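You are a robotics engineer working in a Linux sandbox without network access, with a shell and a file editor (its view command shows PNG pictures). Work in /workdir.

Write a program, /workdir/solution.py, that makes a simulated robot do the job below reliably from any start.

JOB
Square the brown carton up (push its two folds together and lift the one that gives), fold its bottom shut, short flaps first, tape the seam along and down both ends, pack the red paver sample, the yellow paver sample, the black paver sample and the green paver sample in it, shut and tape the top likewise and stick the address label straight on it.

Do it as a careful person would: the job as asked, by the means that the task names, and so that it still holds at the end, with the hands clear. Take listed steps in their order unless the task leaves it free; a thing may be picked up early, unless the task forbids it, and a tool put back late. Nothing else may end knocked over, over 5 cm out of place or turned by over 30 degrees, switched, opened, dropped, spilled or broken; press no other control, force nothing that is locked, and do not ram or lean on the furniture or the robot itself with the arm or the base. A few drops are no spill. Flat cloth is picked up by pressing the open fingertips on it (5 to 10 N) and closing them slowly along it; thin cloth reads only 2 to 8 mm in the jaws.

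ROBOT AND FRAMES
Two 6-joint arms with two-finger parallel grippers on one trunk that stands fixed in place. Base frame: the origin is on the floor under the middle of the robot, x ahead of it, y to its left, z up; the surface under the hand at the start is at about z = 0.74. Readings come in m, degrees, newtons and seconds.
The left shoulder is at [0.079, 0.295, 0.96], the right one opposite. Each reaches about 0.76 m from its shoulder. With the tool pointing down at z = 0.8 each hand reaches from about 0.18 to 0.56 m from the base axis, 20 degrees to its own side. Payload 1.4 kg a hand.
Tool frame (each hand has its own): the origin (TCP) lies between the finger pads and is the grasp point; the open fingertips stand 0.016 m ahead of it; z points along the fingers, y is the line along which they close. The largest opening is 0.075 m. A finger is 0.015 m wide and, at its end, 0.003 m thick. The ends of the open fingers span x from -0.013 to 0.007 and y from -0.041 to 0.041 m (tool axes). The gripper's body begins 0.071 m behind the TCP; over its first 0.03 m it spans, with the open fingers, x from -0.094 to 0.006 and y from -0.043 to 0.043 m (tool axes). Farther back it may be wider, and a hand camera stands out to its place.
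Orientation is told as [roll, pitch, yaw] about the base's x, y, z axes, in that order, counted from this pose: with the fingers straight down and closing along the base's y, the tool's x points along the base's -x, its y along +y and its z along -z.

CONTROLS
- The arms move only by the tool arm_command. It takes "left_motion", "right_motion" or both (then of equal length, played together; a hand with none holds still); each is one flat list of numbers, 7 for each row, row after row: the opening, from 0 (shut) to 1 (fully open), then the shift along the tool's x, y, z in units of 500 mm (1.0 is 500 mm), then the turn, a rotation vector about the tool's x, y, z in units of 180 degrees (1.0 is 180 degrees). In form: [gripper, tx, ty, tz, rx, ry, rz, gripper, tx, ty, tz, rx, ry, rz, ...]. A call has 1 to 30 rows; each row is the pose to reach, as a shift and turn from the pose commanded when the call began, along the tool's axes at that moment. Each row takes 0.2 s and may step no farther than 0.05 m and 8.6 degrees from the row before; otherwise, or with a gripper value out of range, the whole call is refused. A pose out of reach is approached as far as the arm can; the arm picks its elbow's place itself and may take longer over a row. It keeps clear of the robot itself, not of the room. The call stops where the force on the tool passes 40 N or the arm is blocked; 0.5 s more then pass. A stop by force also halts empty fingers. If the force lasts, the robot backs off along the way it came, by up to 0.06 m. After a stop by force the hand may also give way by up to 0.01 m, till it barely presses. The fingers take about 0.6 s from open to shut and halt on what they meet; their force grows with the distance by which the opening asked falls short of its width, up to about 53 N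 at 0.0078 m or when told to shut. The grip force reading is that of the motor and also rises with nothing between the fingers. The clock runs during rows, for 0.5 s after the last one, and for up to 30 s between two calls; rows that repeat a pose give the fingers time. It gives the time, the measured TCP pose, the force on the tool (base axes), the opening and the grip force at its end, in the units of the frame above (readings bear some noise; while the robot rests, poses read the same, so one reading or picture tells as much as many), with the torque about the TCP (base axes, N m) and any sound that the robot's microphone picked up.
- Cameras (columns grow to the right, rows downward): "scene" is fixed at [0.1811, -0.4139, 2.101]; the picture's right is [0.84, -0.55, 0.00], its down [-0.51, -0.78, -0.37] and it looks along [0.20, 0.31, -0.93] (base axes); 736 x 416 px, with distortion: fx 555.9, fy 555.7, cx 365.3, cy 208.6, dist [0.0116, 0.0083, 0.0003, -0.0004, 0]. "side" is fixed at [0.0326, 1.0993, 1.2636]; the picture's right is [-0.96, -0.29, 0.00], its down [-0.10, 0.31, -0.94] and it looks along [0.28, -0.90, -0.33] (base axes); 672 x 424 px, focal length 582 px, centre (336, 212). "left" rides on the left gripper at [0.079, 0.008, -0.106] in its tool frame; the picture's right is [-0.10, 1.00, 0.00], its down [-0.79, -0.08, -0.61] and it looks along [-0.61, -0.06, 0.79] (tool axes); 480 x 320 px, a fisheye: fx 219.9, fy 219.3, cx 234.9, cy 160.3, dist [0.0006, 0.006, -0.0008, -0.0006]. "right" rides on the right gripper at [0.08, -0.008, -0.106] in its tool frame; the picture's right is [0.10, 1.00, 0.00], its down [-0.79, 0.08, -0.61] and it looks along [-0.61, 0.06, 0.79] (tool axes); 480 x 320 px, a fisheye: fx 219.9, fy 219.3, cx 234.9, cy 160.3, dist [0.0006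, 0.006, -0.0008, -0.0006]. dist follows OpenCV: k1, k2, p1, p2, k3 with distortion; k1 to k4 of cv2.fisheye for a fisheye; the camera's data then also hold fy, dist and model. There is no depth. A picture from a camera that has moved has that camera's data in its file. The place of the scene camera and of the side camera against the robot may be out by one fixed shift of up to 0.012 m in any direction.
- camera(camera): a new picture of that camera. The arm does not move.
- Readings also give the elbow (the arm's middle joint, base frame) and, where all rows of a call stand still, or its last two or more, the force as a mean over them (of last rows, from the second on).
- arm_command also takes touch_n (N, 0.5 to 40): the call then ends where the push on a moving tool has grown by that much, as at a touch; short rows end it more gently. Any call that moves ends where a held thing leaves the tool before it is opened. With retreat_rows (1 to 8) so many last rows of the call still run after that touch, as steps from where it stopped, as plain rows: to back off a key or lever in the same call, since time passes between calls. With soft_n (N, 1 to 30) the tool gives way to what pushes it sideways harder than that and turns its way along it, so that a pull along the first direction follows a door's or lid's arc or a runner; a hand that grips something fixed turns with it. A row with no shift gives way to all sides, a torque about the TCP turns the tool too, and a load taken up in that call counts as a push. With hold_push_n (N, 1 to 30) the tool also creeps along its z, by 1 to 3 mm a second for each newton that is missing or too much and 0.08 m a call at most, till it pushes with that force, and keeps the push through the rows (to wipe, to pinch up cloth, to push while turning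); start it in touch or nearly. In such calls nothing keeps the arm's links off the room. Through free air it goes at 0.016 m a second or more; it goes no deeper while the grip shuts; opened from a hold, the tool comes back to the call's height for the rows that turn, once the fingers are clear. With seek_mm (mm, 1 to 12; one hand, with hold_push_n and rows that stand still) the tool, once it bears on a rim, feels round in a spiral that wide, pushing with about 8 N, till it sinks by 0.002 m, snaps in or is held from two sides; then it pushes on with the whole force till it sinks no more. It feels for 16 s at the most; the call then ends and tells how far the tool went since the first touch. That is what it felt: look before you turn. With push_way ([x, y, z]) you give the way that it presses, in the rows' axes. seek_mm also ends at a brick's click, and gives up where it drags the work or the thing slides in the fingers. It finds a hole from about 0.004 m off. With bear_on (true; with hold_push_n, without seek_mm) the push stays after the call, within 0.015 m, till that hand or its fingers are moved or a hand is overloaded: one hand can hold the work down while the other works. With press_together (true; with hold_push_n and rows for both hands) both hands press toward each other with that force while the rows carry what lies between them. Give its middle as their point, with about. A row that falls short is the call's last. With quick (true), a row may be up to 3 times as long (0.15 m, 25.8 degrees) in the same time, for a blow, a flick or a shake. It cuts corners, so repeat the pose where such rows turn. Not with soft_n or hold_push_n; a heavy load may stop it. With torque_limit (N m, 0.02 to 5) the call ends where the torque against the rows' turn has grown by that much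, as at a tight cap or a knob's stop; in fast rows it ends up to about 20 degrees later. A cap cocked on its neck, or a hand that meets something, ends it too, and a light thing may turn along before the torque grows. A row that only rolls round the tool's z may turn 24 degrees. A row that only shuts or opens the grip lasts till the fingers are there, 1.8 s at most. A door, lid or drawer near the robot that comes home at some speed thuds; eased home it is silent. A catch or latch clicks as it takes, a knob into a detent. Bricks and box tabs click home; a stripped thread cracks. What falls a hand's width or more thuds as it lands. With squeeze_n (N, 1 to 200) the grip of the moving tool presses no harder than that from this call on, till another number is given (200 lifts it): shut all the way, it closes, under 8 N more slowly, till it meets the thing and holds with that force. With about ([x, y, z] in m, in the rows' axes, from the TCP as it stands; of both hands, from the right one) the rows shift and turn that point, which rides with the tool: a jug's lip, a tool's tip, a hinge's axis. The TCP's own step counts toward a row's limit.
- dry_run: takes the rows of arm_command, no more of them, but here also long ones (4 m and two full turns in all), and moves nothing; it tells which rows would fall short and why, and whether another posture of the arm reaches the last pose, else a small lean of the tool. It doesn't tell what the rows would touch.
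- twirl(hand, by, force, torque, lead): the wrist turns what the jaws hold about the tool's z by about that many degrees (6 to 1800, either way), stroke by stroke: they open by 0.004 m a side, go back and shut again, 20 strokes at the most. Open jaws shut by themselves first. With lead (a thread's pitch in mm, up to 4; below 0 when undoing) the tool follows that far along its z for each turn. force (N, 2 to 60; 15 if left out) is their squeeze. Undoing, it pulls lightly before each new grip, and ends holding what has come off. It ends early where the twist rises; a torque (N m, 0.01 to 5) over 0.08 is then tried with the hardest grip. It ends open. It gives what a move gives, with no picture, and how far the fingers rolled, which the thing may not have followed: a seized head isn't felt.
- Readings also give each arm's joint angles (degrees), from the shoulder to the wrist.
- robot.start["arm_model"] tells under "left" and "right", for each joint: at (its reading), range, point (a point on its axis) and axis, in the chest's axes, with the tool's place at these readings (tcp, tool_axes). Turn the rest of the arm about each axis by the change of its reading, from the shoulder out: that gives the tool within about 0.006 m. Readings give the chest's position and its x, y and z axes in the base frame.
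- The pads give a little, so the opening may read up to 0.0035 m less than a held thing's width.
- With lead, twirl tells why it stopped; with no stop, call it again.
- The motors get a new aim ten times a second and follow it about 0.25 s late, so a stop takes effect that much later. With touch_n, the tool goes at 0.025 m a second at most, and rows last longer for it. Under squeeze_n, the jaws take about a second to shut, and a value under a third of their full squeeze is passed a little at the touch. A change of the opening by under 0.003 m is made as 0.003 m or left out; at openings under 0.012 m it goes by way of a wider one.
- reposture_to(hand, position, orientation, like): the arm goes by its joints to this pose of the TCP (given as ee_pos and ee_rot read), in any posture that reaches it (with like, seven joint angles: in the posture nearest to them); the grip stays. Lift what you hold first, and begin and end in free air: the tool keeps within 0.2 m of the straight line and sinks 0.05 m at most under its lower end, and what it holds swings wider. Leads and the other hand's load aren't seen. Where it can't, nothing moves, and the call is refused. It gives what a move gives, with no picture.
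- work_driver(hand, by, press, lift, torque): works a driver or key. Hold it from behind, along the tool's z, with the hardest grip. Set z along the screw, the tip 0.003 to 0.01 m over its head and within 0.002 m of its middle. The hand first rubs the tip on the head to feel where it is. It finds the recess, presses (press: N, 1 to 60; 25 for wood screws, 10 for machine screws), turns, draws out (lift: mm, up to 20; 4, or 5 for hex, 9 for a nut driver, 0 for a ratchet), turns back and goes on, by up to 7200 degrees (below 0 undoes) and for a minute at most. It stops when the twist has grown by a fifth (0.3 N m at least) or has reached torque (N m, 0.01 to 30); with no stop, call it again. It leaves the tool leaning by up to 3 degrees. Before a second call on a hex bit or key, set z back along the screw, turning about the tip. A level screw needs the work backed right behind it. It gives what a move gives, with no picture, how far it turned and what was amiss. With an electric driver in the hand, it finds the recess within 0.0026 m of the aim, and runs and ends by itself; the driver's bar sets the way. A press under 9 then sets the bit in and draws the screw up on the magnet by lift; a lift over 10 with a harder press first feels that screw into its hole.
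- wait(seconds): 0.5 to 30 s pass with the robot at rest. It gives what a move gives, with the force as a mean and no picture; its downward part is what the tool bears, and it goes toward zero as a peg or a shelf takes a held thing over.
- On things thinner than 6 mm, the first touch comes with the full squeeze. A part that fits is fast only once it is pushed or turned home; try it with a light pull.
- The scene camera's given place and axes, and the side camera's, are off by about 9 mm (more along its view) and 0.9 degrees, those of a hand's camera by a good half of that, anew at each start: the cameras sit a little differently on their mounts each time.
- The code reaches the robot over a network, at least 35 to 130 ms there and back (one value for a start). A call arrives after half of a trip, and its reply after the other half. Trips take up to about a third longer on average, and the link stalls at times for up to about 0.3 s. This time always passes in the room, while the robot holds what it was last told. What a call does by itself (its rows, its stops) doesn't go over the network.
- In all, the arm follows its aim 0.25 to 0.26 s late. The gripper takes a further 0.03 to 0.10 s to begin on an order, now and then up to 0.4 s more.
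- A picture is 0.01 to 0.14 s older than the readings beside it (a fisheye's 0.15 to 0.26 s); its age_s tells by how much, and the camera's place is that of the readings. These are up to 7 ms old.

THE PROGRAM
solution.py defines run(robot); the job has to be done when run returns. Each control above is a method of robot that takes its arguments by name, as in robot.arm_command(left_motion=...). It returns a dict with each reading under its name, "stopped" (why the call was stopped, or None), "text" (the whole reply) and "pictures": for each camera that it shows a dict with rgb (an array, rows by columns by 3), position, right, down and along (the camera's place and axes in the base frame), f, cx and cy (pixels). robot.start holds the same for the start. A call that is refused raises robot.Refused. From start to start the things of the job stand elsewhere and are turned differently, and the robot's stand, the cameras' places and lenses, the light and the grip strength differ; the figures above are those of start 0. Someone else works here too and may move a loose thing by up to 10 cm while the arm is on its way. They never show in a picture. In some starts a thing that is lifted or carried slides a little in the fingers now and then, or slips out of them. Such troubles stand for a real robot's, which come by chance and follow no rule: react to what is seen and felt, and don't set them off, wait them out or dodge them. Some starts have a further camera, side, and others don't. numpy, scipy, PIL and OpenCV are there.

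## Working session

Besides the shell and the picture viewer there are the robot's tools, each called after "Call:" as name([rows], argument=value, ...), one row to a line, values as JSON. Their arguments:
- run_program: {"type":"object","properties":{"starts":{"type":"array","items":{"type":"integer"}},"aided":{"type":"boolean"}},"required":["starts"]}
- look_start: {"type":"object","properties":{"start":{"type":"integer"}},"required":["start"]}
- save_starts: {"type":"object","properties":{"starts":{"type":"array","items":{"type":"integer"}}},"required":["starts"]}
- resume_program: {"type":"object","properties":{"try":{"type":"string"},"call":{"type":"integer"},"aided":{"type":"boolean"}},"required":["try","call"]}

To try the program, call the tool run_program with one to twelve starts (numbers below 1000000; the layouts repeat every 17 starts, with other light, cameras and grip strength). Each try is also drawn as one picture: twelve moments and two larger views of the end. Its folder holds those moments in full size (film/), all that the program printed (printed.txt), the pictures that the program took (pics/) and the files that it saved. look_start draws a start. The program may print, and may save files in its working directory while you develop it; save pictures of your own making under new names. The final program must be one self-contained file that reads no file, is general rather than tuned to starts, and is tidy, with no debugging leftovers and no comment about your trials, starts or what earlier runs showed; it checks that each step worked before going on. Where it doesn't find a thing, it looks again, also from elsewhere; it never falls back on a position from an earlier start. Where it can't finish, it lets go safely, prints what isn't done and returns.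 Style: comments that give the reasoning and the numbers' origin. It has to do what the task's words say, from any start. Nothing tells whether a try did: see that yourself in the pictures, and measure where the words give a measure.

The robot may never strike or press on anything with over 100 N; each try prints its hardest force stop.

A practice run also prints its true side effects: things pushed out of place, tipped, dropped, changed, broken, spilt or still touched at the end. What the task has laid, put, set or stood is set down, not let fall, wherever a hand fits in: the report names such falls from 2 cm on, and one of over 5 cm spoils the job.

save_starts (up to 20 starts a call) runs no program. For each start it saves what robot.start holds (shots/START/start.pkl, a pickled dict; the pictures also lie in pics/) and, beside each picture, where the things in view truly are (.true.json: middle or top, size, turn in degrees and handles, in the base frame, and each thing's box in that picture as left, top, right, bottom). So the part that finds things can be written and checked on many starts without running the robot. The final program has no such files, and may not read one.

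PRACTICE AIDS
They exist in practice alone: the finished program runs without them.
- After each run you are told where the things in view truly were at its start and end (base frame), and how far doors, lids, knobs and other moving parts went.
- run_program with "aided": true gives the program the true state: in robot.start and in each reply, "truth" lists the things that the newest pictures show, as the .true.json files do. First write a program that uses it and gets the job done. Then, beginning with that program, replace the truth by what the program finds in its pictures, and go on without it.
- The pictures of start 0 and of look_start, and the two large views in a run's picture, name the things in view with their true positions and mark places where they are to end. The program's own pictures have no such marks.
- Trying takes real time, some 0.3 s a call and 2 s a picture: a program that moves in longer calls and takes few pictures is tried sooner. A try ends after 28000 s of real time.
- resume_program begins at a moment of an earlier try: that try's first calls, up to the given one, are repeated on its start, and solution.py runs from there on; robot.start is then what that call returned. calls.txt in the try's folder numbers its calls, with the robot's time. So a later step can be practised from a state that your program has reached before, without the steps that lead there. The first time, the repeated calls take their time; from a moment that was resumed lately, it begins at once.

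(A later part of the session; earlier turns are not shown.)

```bash
cd /workdir; sed -n 420,740p dev/job.py
```

```text
                raise Failed('the hands cannot reach two edges of the flat carton')

            def hands(F, out=0.0, f=0.0, up=0.0):
                poses = [on_edge(a, F, spot, style, out, f) for a, (spot, style, _) in zip(arms, plan)]
                return [T.shifted(0, 0, up) for T in poses] if up else poses
            for a, T in zip(arms, hands(way[0], 0.018, up=0.05)):
                self.travel(a, T)
            if not self.find('carton', *arms) or self.at['carton'].gap(way[0])[0] > 0.008:
                continue
            rig.both(hands(way[0], 0.018), hands(way[0], 0.002), *[hands(F, 0, 5) for F in way], v=0.06, w=15)
            rig.both(hands(way[-1], 0.002), hands(way[-1], 0.018), hands(way[-1], 0.018, up=0.055), v=0.1)
            self.at['carton'] = way[-1]
        raise Failed('cannot slide the flat carton into reach')

    def square_up(self):
        """Push the folds together and lift the right one, then bend the tube well past square so that it stays open."""
        rig, (L, R) = self.rig, self.rig.arms
        for _ in range(4):
            self.slide_carton()
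            F = self.at['carton']
            left, right = fold_poses(F)
            self.travel(L, left(0.02, 0.06))
            self.travel(R, right(0.02, 0.06))
            if not self.find('carton', L, R):
                continue
            F = self.at['carton']
            left, right = fold_poses(F)

            def arc(corner, f=0):
                a = np.radians(corner)
                return right(-0.15 * (1 - np.cos(a)), 0.15 * np.sin(a) - 0.002, f)
            rig.both((left(0.02), right(0.02)), (left(0), right(0)), (left(0, f=3), right(0, f=3)), v=0.05)
            rig.both((left(0, f=8), right(0, 0.018, 8)), (left(0, f=24), right(0, 0.018, 24)), v=0.04)
            rig.both(*[(left(0, f=f), arc(a, f)) for a, f in ((5, 14), (15, 12), (20, 7), (30, 5), (50, 3), (70, 2), (90, 2))], v=0.05)
            rig.go(R, arc(70), arc(50), arc(35), arc(35).shifted(F.R @ vec(0.03, 0, 0.03)), arc(35).shifted(F.R @ vec(0.03, 0, 0.08)), v=0.1)
            T, (corner,), share = fit(self.look(R), 'card', lying, F, [(32, 15)])
            if corner > 15:
                break
            rig.go(L, left(0.02), left(0.02, 0.06), v=0.1)
        else:
            raise Failed('the carton does not open')
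        R.opening = 0.8
        rig.go(R, vee(F, corner, 0, 0.02, 0.05), vee(F, corner, 0, 0.02, 0.004), *[vee(F, a, up=0.002) for a in np.linspace(corner, 88, 6)], vee(F, 92, 6), v=0.08)
        rig.go(L, left(0.026, 0.004), left(0.156, 0.17))
        rig.go(R, *[vee(F, a, 3) for a in np.linspace(100, 148, 6)], v=0.07)
        rig.go(R, *[vee(F, a, 1) for a in (135, 120, 105)], vee(F, 92, up=0.003), vee(F, 88, 0, 0.02, 0.05), v=0.08)
        del self.at['carton']
        self.box, self.bulk = F, ((-0.115, 0.17), (-0.124, 0.124), (0, 0.155))
        self.park(R)

    def stand_up(self):
        """Take the upper bottom flap and tip the tube over onto its top flaps, so that the bottom is up."""
        rig, L = self.rig, self.rig.left
        for _ in range(3):
            self.box, (corner,), share = fit(self.look(L), 'card', lying, self.box, [(75, 10)])
            start = self.box.along(0.075 * np.cos(np.radians(corner)), 0, 0)
            self.corner = corner
            # The near wall stays put when the short flap squares the tube, so that is what goes to the spot.
            end = self.spot.turned(Z, 4).along(WIDE * np.cos(np.radians(corner)), 0, 0)
            T = tipping(start, end, 0, 30, 0, 0.008)
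            L.opening = 0.8
            self.travel(L, T.along(0, 0, -0.06), T)
            L.opening = 0.3
            rig.go(L, tipping(start, end, 0, 30, 18), v=0.05)
            L.opening = 0
            rig.go(L, tipping(start, end, 0, 30), v=0.03)
            if L.width > 0.0015:
                break
            rig.grip(L, 0.8)
            rig.go(L, T.along(0, 0, -0.08))
        else:
            raise Failed('cannot get hold of the bottom flap')
        rig.go(L, *[tipping(start, end, tilt, pitch, lift=lift) for tilt, pitch, lift in TIPPING], v=0.1)
        rig.grip(L, 0.4)
        rig.go(L, L.goal.along(0, 0, -0.03).shifted(0, 0, 0.05))
        self.box = end
        self.box_size(BOTTOM + FLAP)

    # ---- Shutting ----

    def on_box(self, T, force=0 * Z, point=TIP):
        return pushing(self.box @ T, self.box.R @ np.asarray(force, float), point)

    def at_flap(self, side, angle, radius, across, R, f=0, off=0.004, brace=0 * Z):
        T, inward = on_flap(side, angle, self.H, radius, across, R, off)
        return self.on_box(T, f * inward + brace)

    def fold_short_flaps(self):
        rig, (L, R), H, P, F = self.rig, self.rig.arms, self.H, self.on_box, self.at_flap
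        corner = np.radians(self.see_box({**ALL_UP, 'far': -5 * (H == BOTTOM)}, L, corner=self.corner if H == BOTTOM else 88))
        self.box = self.box.along(-WIDE * np.cos(corner), WIDE * (1 - np.sin(corner)), 0)
        L.opening, R.opening = 0.6, 0
        self.travel(L, P(pinch('near', 0, H, 0.11)), P(pinch('near', 0, H)))
        rig.grip(L, 0)
        if L.width < 0.0015:
            raise Failed('the left hand missed the near flap')
        push, hold, other = aim(120, 60, 25), aim(125, 57, 12), aim(20, 58, -75)
        self.travel(R, F('right', 0, 0.055, -0.04, push, off=0.04))
        rig.go(R, *[F('right', a, 0.055, -0.04, push, f) for a, f in ((0, 0), (15, 2), (30, 3), (45, 3), (60, 3), (70, 3))], v=0.06)
        rig.go(R, F('right', 45, 0.055, -0.04, push), F('right', 25, 0.06, -0.04, push, off=0.01), F('right', 25, 0.055, 0.035, hold, off=0.015), v=0.1)
        rig.go(R, *[F('right', a, r, 0.035, hold, f) for a, r, f in ((40, 0.05, 1), (60, 0.048, 3), (80, 0.045, 4), (103, 0.042, 6))], v=0.06)
        rig.grip(L, 0.3)
        rig.go(L, P(pinch('near', 0, H, 0.11)), v=0.12)
        L.opening = 0
        rig.go(L, F('left', 0, 0.11, -0.03, other, off=0.03), F('left', 0, 0.057, -0.02, other, off=0.025), v=0.12)
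        self.see_box({**ALL_UP, 'right': 100})
        rig.both(*[(F('left', a, r, -0.02, other, f), F('right', 103, 0.042, 0.035, hold, 6, brace=-brace * X)) for a, r, f, brace in
                   ((0, 0.057, 0, 0), (15, 0.057, 3, 2), (30, 0.055, 4, 2), (50, 0.052, 4, 1.5), (70, 0.048, 4, 0.5), (90, 0.044, 5, 0), (107, 0.042, 6, 0))], v=0.05)
        rig.go(L, *[F('left', a, 0.045, -0.02, other) for a in (80, 55)], F('left', 50, 0.045, -0.02, other).shifted(0, 0, 0.07), v=0.1)

    def fold_long_flaps(self):
        rig, (L, R), H, P, F = self.rig, self.rig.arms, self.H, self.on_box, self.at_flap
        hold = aim(125, 57, 12)
        L.opening = 0.45
        rig.go(L, P(fork(H, 0, 0.11)), v=0.12)
        self.see_box({**ALL_UP, 'right': 100, 'left': 55}, L)
        rig.both((P(fork(H, 0, 0.10)), F('right', 103, 0.042, 0.035, hold, 6)), (P(fork(H, 0, 0.055)), F('right', 103, 0.042, 0.035, hold, 6)), v=0.08)
        rig.grip(L, 0.17)
        rig.go(L, P(fork(H, 0, 0.02), -2 * Z), P(fork(H, 0), -5 * Z), v=0.05)
        if L.at.gap(L.goal)[0] > 0.02:
            raise Failed('the left short flap does not go down')
        rig.go(L, P(fork(H, 30), -6 * Z), w=15)
        if L.at.gap(L.goal)[0] > 0.025:
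            raise Failed('the near flap jams')
        rig.go(R, F('right', 80, 0.045, 0.035, hold), F('right', 80, 0.045, 0.035, aim(115, 48, 6)).shifted(0, 0, 0.09), v=0.12)
        rig.go(L, P(fork(H, 48), -6 * Z), w=15)
        rig.go(R, P(on_near_flap(H, 0.085, -0.045)), P(on_near_flap(H, 0.055)), v=0.12)
        rig.go(R, P(on_near_flap(H, 0.025), -5 * Z), v=0.04)
        rig.grip(L, 0.25)
        rig.go(L, P(fork(H, 48, 0.022)), P(fork(H, 48, 0.037)).along(0, 0, -0.07), v=0.07)
        rig.go(R, P(on_near_flap(H, 0.012), -8 * Z), P(on_near_flap(H, -0.002, -0.03), -13 * Z), v=0.04)
        if R.at.p[2] - R.goal.p[2] > 0.015:
            raise Failed('the near flap does not go down')

        def far(angle, radius=0.05, f=0):
            return P(pinch('far', angle, H, radius), -f * Z, 0 * Z)
        L.opening = 0.7
        rig.go(L, L.goal.shifted(0, 0, 0.04), far(0, 0.12), v=0.12)
        self.see_box({'far': -3}, L)
        rig.go(L, far(0, 0.11), far(0), v=0.12)
        rig.grip(L, 0)
        if L.width < 0.0015:
            raise Failed('the left hand missed the far flap')
        rig.go(L, *[far(a, f=3) for a in (10, 30, 50, 70)], w=18)
        if L.at.gap(L.goal)[0] > 0.025:
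            raise Failed('the far flap jams')
        rig.go(L, far(50), far(37))
        rig.grip(L, 0.3)
        rig.go(L, far(37, 0.11))
        L.opening = 0.6

        def astride(y, rise, sideways=0, f=0):
            return P(straddle(H, y, rise), vec(0, -sideways, -f))
        rig.go(L, astride(0.022, 0.085), astride(0.022, 0.055), v=0.1)
        rig.go(L, astride(0.018, 0.042, 1.5, 2), astride(0.004, 0.025, 2.5, 6), astride(0, 0.01, 1, 9), astride(0, 0, 0, 12), v=0.04)
        rig.move({R: R.line(R.goal.along(0, 0, -0.08), v=0.1), L: L.line(astride(0, 0, 0, 17))})
        if abs(L.at.p[2] - L.goal.p[2]) > 0.015:
            raise Failed('the long flaps do not lie flat')
        self.box_size(H + 0.006)

    def shut(self):
        self.fold_short_flaps()
        self.fold_long_flaps()

    # ---- Taping ----

    def tape(self):
        rig, (L, R), H = self.rig, self.rig.arms, self.H
        grip = ROLLER.inv() @ self.take(R, 'gun', lambda: (GRIP_B, 0.7))

        def gun(x, z, lean, fx=0.0, fz=0.0):
            return self.on_box(Pose((x, 0, H + z), rot(Y, -lean) @ GUN_UP) @ grip, (fx, 0, fz), grip.inv().p)

        def lay(*poses):
            rig.heard = ''
            rig.go(R, *poses, v=0.04)
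            return 'rip' in rig.heard
        self.travel(R, gun(0.165, -0.034, 3))
        self.see_box({}, R)
        rig.go(R, gun(0.145, -0.034, 3), v=0.05)
        rig.trim(R)
        laid = [lay(gun(0.127, -0.034, 3), gun(0.124, -0.034, 3, -5.5), gun(0.124, -0.01, 3, -5.5, 0.5))]
        laid += [lay(gun(0.123, 0.002, 5, -4, 1), gun(0.12, 0.011, 8, -2, 0.5), gun(0.111, 0.015, 10, -1, -2), gun(0.1, 0.013, 15, -0.5, -7), gun(0.02, 0.013, 15, -0.5, -7))]
        rig.go(L, Pose(L.goal.p, L.goal.R), L.goal.along(0, 0, -0.05), v=0.08)
        steady = tip_at((-0.09, 0.063, H + 0.005), aim(-42, 27, -60))
        if H == BOTTOM:     # the empty box would slide from the roller at the last wall
            L.opening = 0
            self.travel(L, self.on_box(steady.shifted(0, 0, 0.03)), self.on_box(steady), self.on_box(steady, -12 * Z), v=0.05)
        else:
            self.park(L)
        laid += [lay(gun(0, 0.013, 20, -0.5, -6.5), gun(-0.1, 0.013, 42, -0.5, -6.5))]
        rig.go(R, gun(-0.108, 0.014, 44, 0, -1), gun(-0.132, 0.012, 47), gun(-0.134, -0.016, 48), v=0.04)
        laid += [lay(gun(-0.124, -0.016, 48, 2), gun(-0.122, -0.016, 48, 6), gun(-0.122, -0.04, 48, 6, -0.3))]
        rig.heard = ''
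        rig.go(R, gun(-0.135, -0.04, 46), v=0.05)
        if H == BOTTOM:
            rig.go(L, self.on_box(steady), self.on_box(steady.shifted(0, 0.05, 0.03)), v=0.1)
            self.park(L)
        rig.go(R, gun(-0.22, -0.03, 40), v=0.05)
        cut = 'snap' in rig.heard
        rig.go(R, gun(-0.22, 0.05, 36), v=0.1)
        self.put(R, self.gun_spot)
        self.taped = laid, cut

    # ---- Turning over ----

    def turn_over(self):
        """Between two fingertips below its centre of mass the box swings over by its own weight."""
        rig, (L, R) = self.rig, self.rig.arms

        def tips(B, z, out=0.0, f=0.0):
            return [pushing(B @ tip_at((s * (0.116 + out), 0.003, z), R3), B.R @ vec(-s * f, 0, 0), TIP) for s, R3 in ((-1, aim(12, 50, -95)), (1, aim(135, 40, 50)))]
        self.see_box({}, L)
        L.opening = R.opening = 0
        for arm, T in zip(rig.arms, tips(self.box, 0.093, 0.03)):
            self.travel(arm, T)
        B, end = self.box, self.spot
        rig.both(tips(B, 0.093, 0.015))
        rig.trim(L, R)
        rig.both(tips(B, 0.093, 0.002), tips(B, 0.093, 0, 8), v=0.04)
        rig.both(tips(B, 0.14, 0, 8), v=0.03)
        rig.call('wait', seconds=2)
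        rig.both(tips(end, 0.14, 0, 8), v=0.06, w=15)
        rig.both(tips(end, 0.078, 0, 8), v=0.04)
        rig.both(tips(end, 0.078), tips(end, 0.08, 0.03), v=0.05)
        self.box, self.H = end, TOP
        self.box_size(TOP + FLAP)
        self.park(R)
        self.travel(L, in_box(end, 1, 0, 0.25, 0, 46).shifted(end.R @ vec(-0.1, 0, 0)))
        self.see_box(ALL_UP, L)

    # ---- Packing ----

    def pack(self, name):
        rig, L = self.rig, self.rig.left
        layer, side = divmod(PAVERS.index(name), 2)
        side, dips = 1 - 2 * side, (52, 60, 68)
        self.find(name)
        for _ in range(3):
            if self.paver_grip(L, name, dips)[2] < 0.15:
                self.move_paver(name, placed(self.box, outline((-LONG, LONG), (-WIDE, WIDE)) + (0, 0, 0, 0.04)))
        grip = self.take(L, name, lambda: self.paver_grip(L, name, dips)[:2])
        held_dip = np.degrees(np.arcsin(-grip.R[2, 2]))
        dip = min(held_dip, 56)
        low = 0.036 + 0.035 * layer + 0.035 * np.sin(np.radians(held_dip - dip))

        def at(y, z, tilt=0, dip=dip):
            return in_box(self.box, side, y, z, tilt, dip)
        self.travel(L, at(0, 0.225, 0, 46))
        self.see_box(ALL_UP)
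        rig.go(L, at(0, 0.215, 0, 46), v=0.08)
        rig.trim(L)
        rig.go(L, at(0, 0.17, 0, 50), at(0.005, 0.135, 3), at(0.036, low + 0.04, 16), v=0.08)
        rig.trim(L)
        rig.go(L, at(0.036, low, 16), v=0.05)
        self.release(L, 0.7)
        del self.at[name]
        rig.go(L, at(0.03, low + 0.04, 16), at(0.005, 0.135, 3), at(0, 0.17, 0, 50), at(0, 0.225, 0, 46), v=0.1)

    # ---- The label ----

    def label(self):
        rig, (L, R), P = self.rig, self.rig.arms, self.on_box
        H = TOP + 0.002
        self.park(R)
        self.see_box({})
        L.opening = 0.4
        self.find('label')
        for _ in range(4):
            def at(x, up=0.0):
                return self.at['label'] @ tip_at((x, 0, 0.075 + up), aim(0, dip, roll))

            def easy(style):
                poses = [self.at['label'] @ tip_at((x, 0, z), aim(0, *style)) for x, z in ((-0.075, 0.085), (-0.038, 0.075))]
                return ease(L, poses, self.blocks('label'), 12, 0.012) - style[0] / 100 + style[1] / 1000
            dip, roll = best([(d, r) for d in (28, 36, 44, 52) for r in (90, -90)], easy)[0]
            self.travel(L, at(-0.08, 0.015))
            if self.find('label', L):
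                break
        rig.go(L, at(-0.07, 0.003), v=0.05)
        rig.trim(L)
        rig.go(L, at(-0.038), v=0.05)
        rig.trim(L)
        rig.grip(L, 0, rows=5)
        rig.go(L, at(-0.038, 0.015), at(-0.05, 0.04), v=0.03)
        rig.go(L, at(-0.10, 0.10), v=0.06)
        L.carried = np.array([(0, 0, z, 0.04) for z in (0.04, 0.08)])

        def hanging(h):
            """The hand h over the top, so placed that the label's free end stays on its mark."""
            return P(tip_at((0.058 - np.sqrt(0.097 ** 2 - min(h, 0.064) ** 2), 0.032, H + h), aim(0, 28, roll)))

        def dab(x, up=0.0, f=0.0):
            return P(tip_at((x, 0.028, H + 0.002 + up), aim(130, 55, 15)), -f * Z)
        self.travel(L, hanging(0.11))
        R.opening = 0
        self.travel(R, dab(0.11, 0.08))
        rig.go(L, hanging(0.075), v=0.06)
        rig.trim(L)
        rig.go(L, *[hanging(h) for h in (0.064, 0.055, 0.045, 0.03, 0.018, 0.006)], v=0.03)
        L.carried = np.zeros((0, 4))
        for x in (0.045, 0.015, -0.015, -0.045):
            rig.go(R, dab(x, 0.02), dab(x), dab(x, f=7), v=0.06)
            if x == 0.015:
                rig.grip(L, 0.12)
                rig.go(L, hanging(0.009).shifted(self.box.R @ vec(-0.035, 0, 0)), v=0.02)
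                rig.go(L, L.goal.along(0, 0, -0.07).shifted(0, 0, 0.03))
            rig.go(R, dab(x), dab(x, 0.02), v=0.06)
        rig.go(R, dab(0.0, 0.08))

    def tidy(self):
        L, R = self.rig.arms
        self.park(L)
        self.carrying(self.move_gun, self.gun_home)
        self.park(R)

    def steps(self):
        return [('look the table over', self.survey), ('make room', self.make_room), ('square the carton up', self.square_up),
                ('stand it bottom up', self.stand_up), ('fold the bottom shut', self.shut), ('tape the bottom', self.tape),
                ('turn the carton upright', self.turn_over), *[('pack the %s paver' % name, lambda name=name: self.carrying(self.pack, name)) for name in PAVERS],
                ('fold the top shut', self.shut), ('tape the top', self.tape), ('stick the label on', self.label), ('put the tape gun back', self.tidy)]
```

```bash
cd /workdir; cat dev/see.py dev/flaps.py dev/shape.py dev/plan.py
```

```text
from flaps import *
from scipy.optimize import minimize

# Lowest and highest log_colour of each kind of surface, counted from the table's green.
COLOURS = {'card': ((-1.6, -0.24, 0.28), (0.5, 0.02, 1.4)), 'red': ((-1.3, -0.9, 0.42), (0.4, -0.24, 1.6)),
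           'yellow': ((-0.8, 0.02, 0.5), (0.7, 0.4, 1.6)), 'green': ((-0.9, 0.07, -0.15), (0.4, 0.4, 0.3)),
           'black': ((-1.7, -0.3, -0.03), (-0.24, -0.09, 0.2)), 'white': ((0.35, -0.3, -0.25), (2, 0, 0.25)),
           'gun': ((-1.2, -0.9, 0.76), (0.4, 0.06, 1.8)), 'table': ((-0.75, -0.22, -0.13), (0.35, 0.07, 0.25))}
BLEND = vec(0.12, 0.05, 0.1)


def likeness(picture, kind):
    low, high = (np.float32(v) for v in COLOURS[kind])
    inside = (np.minimum(picture.colour - low, high - picture.colour) / np.float32(BLEND)).min(-1)
    return np.clip(inside + 0.5, 0, 1)


def evidence(picture, kind):
    """+1 where a pixel speaks for a thing of that kind, -1 where against it, 0 where an arm is in the way."""
    own = likeness(picture, kind)
    against = np.minimum(likeness(picture, 'table'), 1 - own) if kind == 'card' else 1 - own
    return (own - against) * picture.free


def table_green(pictures):
    grid, found = Grid(0.004), []
    for p in pictures:
        C = blur(log_colour(p.sample(p.rgb, grid.points(TABLE))), 1.0)
        C = C[table_mask(C) & (np.linalg.norm(grid.xy - p.pose.p[:2], axis=-1) < 1.6 * (p.pose.p[2] - TABLE))]
        found.append(C[C[:, 1] >= np.median(C[:, 1])] if len(C) else C)
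    return np.median(np.concatenate(found), 0)


def prepare(picture, green, balls):
    """Colours counted from the table's, and the pixels that the arms (balls) leave free."""
    C = log_colour(picture.rgb) - np.float32(green)
    S = blur(C, 2.0)
    table = (np.abs(S[..., 1]) < 0.04) & (np.abs(S[..., 2]) < 0.07)
    if picture.fisheye and table.mean() > 0.03:     # the hand cameras set their exposure anew for each picture
        C[..., 0] -= np.percentile(S[..., 0][table], 55)
    near = np.linalg.norm(balls[:, None, :3] - balls[:, :3], axis=-1) < 0.05
    balls = ((balls[:, None] + balls) / 2)[np.triu(near)]
    local = picture.pose.inv() @ balls[:, :3]
    dist = np.linalg.norm(local, axis=1)
    free = np.ones(C.shape[:2], np.uint8)
    for (u, v), r, d, z in zip(picture.lens(local), balls[:, 3], dist, local[:, 2]):
        if z > 0.25 * d and d > r + 0.03:
            cv2.circle(free, (int(u), int(v)), int(picture.f[0] * (r + 0.004 + 0.006 * d) / d * 1.1), 0, -1)
    if picture.fisheye:
        v, u = np.indices(free.shape)
        free[np.hypot(u - picture.c[0], v - picture.c[1]) > 1.03 * picture.f[0]] = 0
    picture.colour, picture.free = C, free.astype(np.float32)
    return picture


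def on_table(x, y, yaw):
    return Pose((x, y, TABLE), rot(Z, yaw))


def yaw_of(T):
    return np.degrees(np.arctan2(T.R[1, 0], T.R[0, 0]))


def brick(x, y, z):
    return np.array([(a, b, c) for a in x for b in y for c in z])


def drum(x, y, r, z):
    return np.array([(x + r * np.cos(a), y + r * np.sin(a), c) for a in np.arange(16) * np.pi / 8 for c in z])


# Things as lists of convex parts, standing on z = 0.
PAVER = [brick((-0.0375, 0.0375), (-0.0225, 0.0225), (0, 0.035))]
LABEL = [brick((-0.057, 0.057), (-0.038, 0.038), (0.075,))]
GUN = [drum(-0.105, 0.06, 0.054, (0.005, 0.053)), brick((-0.295, -0.164), (0.022, 0.044), (0.013, 0.045))]
FLAT = [brick((-0.11, 0.26), (-0.124, 0.124), (0, 0.007))]


def lying(corner):
    """The opened carton on its front wall; corner is the angle at its left fold."""
    top = 0.153 * vec(np.cos(np.radians(corner)), 0, np.sin(np.radians(corner)))
    floor = brick((-LONG, LONG), (-0.124, 0.124), (0,))
    return [np.r_[floor, floor + top]]


def standing(H, flaps, corner=90):
    """Four walls up to H, and those flaps that stand or lean at a given angle."""
    skew = np.array([[1, 0, 0], [np.cos(np.radians(corner)), np.sin(np.radians(corner)), 0], [0, 0, 1]])
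    parts = []
    for side, turn in SIDES.items():
        out, across = ((LONG, WIDE) if turn % 180 == 0 else (WIDE, LONG))
        R = rot(Z, turn)
        parts.append(brick((out - 0.0015, out + 0.0015), (-across, across), (0, H)) @ R.T)
        if side in flaps:
            parts.append(hinge(side, flaps[side], H) @ (brick((-0.0015, 0.0015), (0.003 - across, across - 0.003), (0, FLAP)) @ R.T))
    if not flaps:
        parts = [np.concatenate(parts)]
    return [p @ skew for p in parts]


class Window:
    """A picture's evidence as a plain pinhole camera at its place sees it, aimed at a ball of the room."""

    def __init__(self, picture, kind, centre, radius, step):
        z = centre - picture.pose.p
        d = np.linalg.norm(z)
        x = unit(np.cross(picture.pose.R[:, 1], z))
        self.pose, self.f = Pose(picture.pose.p, np.column_stack([x, np.cross(z / d, x), z / d])), d / step
        self.half = int(self.f * min(radius / np.sqrt(max(d * d - radius * radius, 1e-6)), 1.5))
        v, u = np.indices((2 * self.half + 1,) * 2) - self.half
        self.image = picture.sample(evidence(picture, kind), self.pose @ np.stack([u, v, 0 * u + self.f], -1))

    def cover(self, parts):
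        mask = np.zeros(self.image.shape, np.uint8)
        for part in parts:
            P = (part - self.pose.p) @ self.pose.R
            uv = (P[:, :2] / np.maximum(P[:, 2:], 0.01) * self.f + self.half) * 16
            cv2.fillConvexPoly(mask, cv2.convexHull(uv.astype(np.int32)), 1, shift=4)
        return mask > 0


def fit(pictures, kind, shape, guess, extra=(), reach=0.03):
    """Pose on the table at which shape(*extra) best covers the pixels of its kind; extra holds (guess, spread) in degrees.
    Also gives the extra values and the share of the thing's visible pixels that have its colour."""
    parts = shape(*(e[0] for e in extra))
    points = np.concatenate(parts)
    centre = (points.min(0) + points.max(0)) / 2
    size = np.linalg.norm(points - centre, axis=1).max()
    step = 0.0005 + size / 200
    windows = [Window(p, kind, guess @ centre, size + reach, step) for p in pictures]
    scale = vec(0.01, 0.01, np.degrees(0.01 / size), *(e[1] for e in extra))

    def place(z):
        x = z * scale
        return guess @ Pose().turned(Z, x[2], centre).shifted(x[0], x[1], 0), x[3:] + [e[0] for e in extra]

    def covered(z):
        T, values = place(z)
        placed_parts = [T @ p for p in (shape(*values) if extra else parts)]
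        return np.concatenate([w.image[w.cover(placed_parts)] for w in windows])

    # What the pictures leave open stays near the guess: a step of one scale costs as much as a strip 1 mm wide along the thing.
    cost = lambda z: (np.hypot(z, 0.3).sum() * size * 0.001 / step ** 2) - covered(z).sum()
    z = np.zeros(len(scale))
    for wide in (reach / 0.02, 0.5):
        z = minimize(cost, z, method='Nelder-Mead', options=dict(initial_simplex=np.r_[[z], z + wide * np.eye(len(z))], xatol=0.03, fatol=1e9)).x
    w = covered(z)
    return *place(z), w[w > 0].sum() / max(np.abs(w).sum(), 0.2 * len(w) / len(windows), 1)


def search(pictures, kind, parts, turns, skip=()):
    """Best place for a thing anywhere on the table, by the outline of its top; skip lists blocks that it cannot be in."""
    grid = Grid(0.004, (0.12, 0.85))
    P = grid.points(TABLE + max(p[:, 2].max() for p in parts))
    total, count = 0, 0.3
    for p in pictures:
        steep = np.float32(np.linalg.norm(P[..., :2] - p.pose.p[:2], axis=-1) < 1.2 * (p.pose.p[2] - P[0, 0, 2]))
        total, count = total + p.sample(evidence(p, kind), P) * steep, count + p.sample(p.free, P) * steep
    seen = np.float32(total / count)
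    for T, half in skip:
        seen[(np.abs((P - T.p) @ T.R)[..., :2] < half[:2]).all(-1)] = -0.3
    n = int(max(np.linalg.norm(p[:, :2], axis=1).max() for p in parts) / grid.step) + 5
    best = []
    for yaw in turns:
        inside = np.zeros((2 * n + 1,) * 2, np.uint8)
        for p in parts:
            cv2.fillConvexPoly(inside, cv2.convexHull(np.int32(np.round((p @ rot(Z, yaw).T)[:, 1::-1] / grid.step)) + n), 1)
        ring = np.float32(dilate(inside, 4) & ~dilate(inside, 1))
        score = cv2.filter2D(seen, -1, inside / np.float32(inside.sum()) - 0.6 * ring / ring.sum(), borderType=cv2.BORDER_CONSTANT)
        best.append((score.max(), *grid.xy[np.unravel_index(score.argmax(), score.shape)], yaw))
    return on_table(*max(best)[1:])


def table_limits(scene):
    """x of the table's near edge (the first row of the map that is largely green) and of the white board behind the work."""
    grid = Grid(0.004, (0.12, 0.9), (-0.45, 0.3))
    P, x = grid.points(TABLE), grid.xy[:, 0, 0]
    green = scene.sample(np.float32(blur(scene.colour, 1.0)[..., 1] > -0.08), P).mean(1)
    white = scene.sample(likeness(scene, 'white') * scene.free, P)[:, grid.xy[0, :, 1] < -0.03].mean(1)
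    edge = x[np.argmax(green > 0.25)]
    return edge, np.r_[x[(white > 0.15) & (x > edge + 0.35)], edge + 0.5].min()
from plan import *

LONG, WIDE, FLAP = 0.112, 0.0766, 0.075     # half length and half width to the walls' middles; a flap's depth
SIDES = {'right': 0, 'far': 90, 'left': 180, 'near': -90}


def hinge(side, angle, H):
    """Frame on a flap's hinge, z up the flap; at angle 0 (standing) it has the box's axes."""
    turn = Pose(R=rot(Z, SIDES[side]))
    return turn @ Pose((LONG if side in ('left', 'right') else WIDE, 0, H), rot(Y, -angle)) @ turn.inv()


def on_flap(side, angle, H, radius, across, R, off=0.004):
    """Hand with its tip on the outer face of a flap, and the direction in which it pushes."""
    F, out = hinge(side, angle, H), rot(Z, SIDES[side]) @ X
    return tip_at(F @ (off * out + across * np.abs(np.cross(Z, out)) + radius * Z), R), -F.R @ out


def pinch(side, angle, H, radius=0.05):
    return hinge(side, angle, H) @ Pose((-0.06, 0, radius), aim(0, 50))


def fork(H, tilt, rise=0.0):
    return Pose((0, -0.072, H - 0.007), rot(X, -tilt)) @ tip_at((-0.074, -0.006, rise), aim(0, 38))


def straddle(H, y=0.0, rise=0.0):
    return tip_at((-0.07, y, H + 0.008 + rise), aim(0, 45))


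def on_near_flap(H, rise, y=-0.034):
    return tip_at((0.04, y, H + 0.008 + rise), aim(95, 55))
from core import *


def hand_balls(width):
    """The hand as balls (x, y, z, radius) in its tool frame."""
    h = width / 2
    finger = [(-0.003, 0.002, 0.012, 0.004), (-0.004, 0.003, -0.005, 0.006), (-0.002, 0.007, -0.03, 0.007), (-0.025, 0.007, -0.03, 0.007),
              (-0.004, 0.013, -0.06, 0.011), (-0.04, 0.012, -0.055, 0.011), (-0.08, 0.013, -0.07, 0.011)]
    balls = [(x, s * (h + y), z, r) for x, y, z, r in finger for s in (-1, 1)]
    balls += [(x, y, -0.086, 0.015) for x in (-0.009, -0.044, -0.079) for y in (-0.03, 0, 0.03)]
    balls += [(-0.044, 0, -0.125, 0.033), (-0.044, 0, -0.166, 0.042), (0.083, 0, -0.112, 0.02), (0.05, 0, -0.115, 0.01), (0.02, 0, -0.115, 0.012)]
    return np.array(balls)


def placed(T, balls):
    return np.c_[T @ balls[:, :3], balls[:, 3]]


def arm_balls(kin, T, width):
    q = kin.inverse(T)
    if q is None:
        return placed(T, hand_balls(width))
    P = kin.frames(q)[1]
    links = [(*(a + t * (b - a)), 0.042) for a, b in ((P[1], P[2]), (P[2], P[3])) for t in np.linspace(0.15, 1, 6)]
    return np.r_[placed(T, hand_balls(width)), links]


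GUN_BALLS = np.array([(0, 0, z, 0.013) for z in (-0.014, 0.014)] + [(-0.105 + 0.03 * np.cos(a), 0.06 + 0.03 * np.sin(a), 0, 0.03) for a in np.arange(8) * np.pi / 4]
                     + [(x, 0.033, 0, 0.018) for x in np.linspace(-0.28, -0.17, 5)] + [(-0.04, 0.018, z, 0.018) for z in (-0.012, 0.012)])


def between(a, b):
    return (np.linalg.norm(a[:, None, :3] - b[:, :3], axis=-1) - a[:, None, 3] - b[:, 3]).min()


def from_block(balls, T, half):
    d = np.abs(T.inv() @ balls[:, :3]) - half
    return np.linalg.norm(np.maximum(d, 0), axis=1) + np.minimum(d.max(1), 0) - balls[:, 3]


def aim(azimuth, dip, roll=0.0):
    """Tool axes with the fingers pointing toward azimuth, dip degrees below the level; at roll 0 they close level and the camera is below."""
    return rot(Z, azimuth) @ rot(Y, dip - 90) @ DOWN @ rot(Z, roll)


TIP = vec(-0.003, 0, 0.014)


def tip_at(p, R):
    return Pose(np.asarray(p) - R @ TIP, R)
from shape import *

PLATFORM = (Pose((0.02, 0, 0.70)), vec(0.15, 0.6, 0.20))


def body_balls(arm, Q):
    """Centres (postures x balls x 3) and radii of the hand, its load and the two long links."""
    p, R, P, _ = arm.kin.chain(np.atleast_2d(Q) + arm.offset)
    hand = np.r_[hand_balls(arm.opening * 0.075), arm.carried]
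    t = np.linspace(0.15, 1, 6)[:, None]
    links = [P[:, [i]] + t * (P[:, [i + 1]] - P[:, [i]]) for i in (1, 2)]
    centres = np.concatenate([p[:, None] + hand[:, :3] @ R.transpose(0, 2, 1), *links], 1)
    return arm.base @ centres, np.r_[hand[:, 3], [0.042] * 12]


def clearance(arm, Q, blocks, other=None, floor=True):
    C, r = body_balls(arm, Q)
    gap = C[..., 2] - TABLE + (0 if floor else 0.05 * (r < 0.01) + 0.01)
    for T, half in blocks:
        d = np.abs((C - T.p) @ T.R) - half
        gap = np.minimum(gap, np.linalg.norm(np.maximum(d, 0), axis=-1) + np.minimum(d.max(-1), 0))
    if other:
        D, s = body_balls(other, other.q)
        d2 = (C * C).sum(-1)[..., None] + (D[0] * D[0]).sum(-1) - 2 * C @ D[0].T
        gap = np.minimum(gap, (np.sqrt(np.maximum(d2, 0)) - s).min(-1) - 0.02)
    return (gap - r).min(-1)


def ease(arm, poses, blocks, margin=20.0, room=0.025):
    """1 where the arm has its margin to the joint limits and room to the blocks at all poses; below 0 where it can't be there."""
    Q = [arm.kin.inverse(arm.base.inv() @ T) for T in poses]
    if any(q is None for q in Q):
        return -9.0
    Q = np.array(Q) - arm.offset
    joints = arm.kin.room(Q).min() / margin
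    return min(joints, 1.0, clearance(arm, Q, blocks + [PLATFORM], floor=False).min() / room) if joints > 0 else joints


def route(arm, T, blocks, other=None, room=0.028):
    """Joint-space corners of a way to T that keeps `room` from everything, less only near its two ends."""
    q0, q1 = arm.joints_for(arm.goal), arm.joints_for(T)
    if q1 is None:
        raise Failed('the %s hand cannot reach its place' % arm.side)
    ends = np.minimum(0.7 * clearance(arm, [q0, q1], blocks, other), clearance(arm, [q0, q1], blocks, other)) - 0.002
    reach = vec(0.4, 0.45, 0.35, 0.25, 0.2, 0.1) * np.pi / 180      # metres that a degree moves the hand
    far = lambda a, b: np.linalg.norm((a - b) * reach, axis=-1)

    def free(a, b):
        Q = np.linspace(a, b, int(far(a, b) / 0.012) + 2)
        need = np.minimum(room, np.minimum(ends[0] + 0.15 * far(Q, q0), ends[1] + 0.15 * far(Q, q1)))
        return (clearance(arm, Q, blocks, other) >= need).all()

    if free(q0, q1):
        return [q1]
    # Corners to try: the two ends lifted or drawn back, the straight way with the shoulder raised, and random postures round it.
    backed = [arm.joints_for(E.along(0, 0, -back).shifted(0, 0, up)) for E in (arm.goal, T) for back in (0, 0.06) for up in (0.06, 0.12, 0.2)]
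    backed = [q for q in backed if q is not None] + [q - lift * np.eye(6)[1] for q in np.linspace(q0, q1, 7) for lift in (10, 20, 32)]
    rng, n = np.random.default_rng(0), 900
    V = q0 + np.clip(rng.uniform(-0.3, 1.3, (n, 1)), 0, 1) * (q1 - q0) + rng.normal(0, 1, (n, 6)) * rng.choice([6, 12, 25], (n, 1))
    V = np.concatenate([np.reshape(backed, (-1, 6)), V])
    keep = (arm.kin.room(V) > 4) & (clearance(arm, V, blocks, other) > room)
    rank = (far(V, q0) + far(V, q1)) * (np.arange(len(V)) >= len(backed))
    V = V[keep][np.argsort(rank[keep])][:150]
    outs, ins = [v for v in V if free(q0, v)], [v for v in V if free(v, q1)]
    pairs = sorted(((a, b) for a in outs for b in ins), key=lambda p: far(q0, p[0]) + far(*p) + far(p[1], q1))
    for a, b in pairs[:150] + pairs[150::9]:
        if free(a, b):
            return [a, b, q1] if far(a, b) else [a, q1]
    if room > 0.012:
        return route(arm, T, blocks, other, room / 2)
    raise Failed('the %s hand finds no free way' % arm.side)


def way(rig, arm, T, blocks):
    other = rig.left if arm is rig.right else rig.right
    path = []
    for q in route(arm, T, blocks + [PLATFORM], other):
        path += arm.swing(arm.pose_of(q), start=path[-1] if path else None)
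    return path[:-1] + [T]


def travel(rig, arm, T, blocks, *then, v=0.1):
    return rig.move({arm: way(rig, arm, T, blocks) + through(T, then, v)})
```

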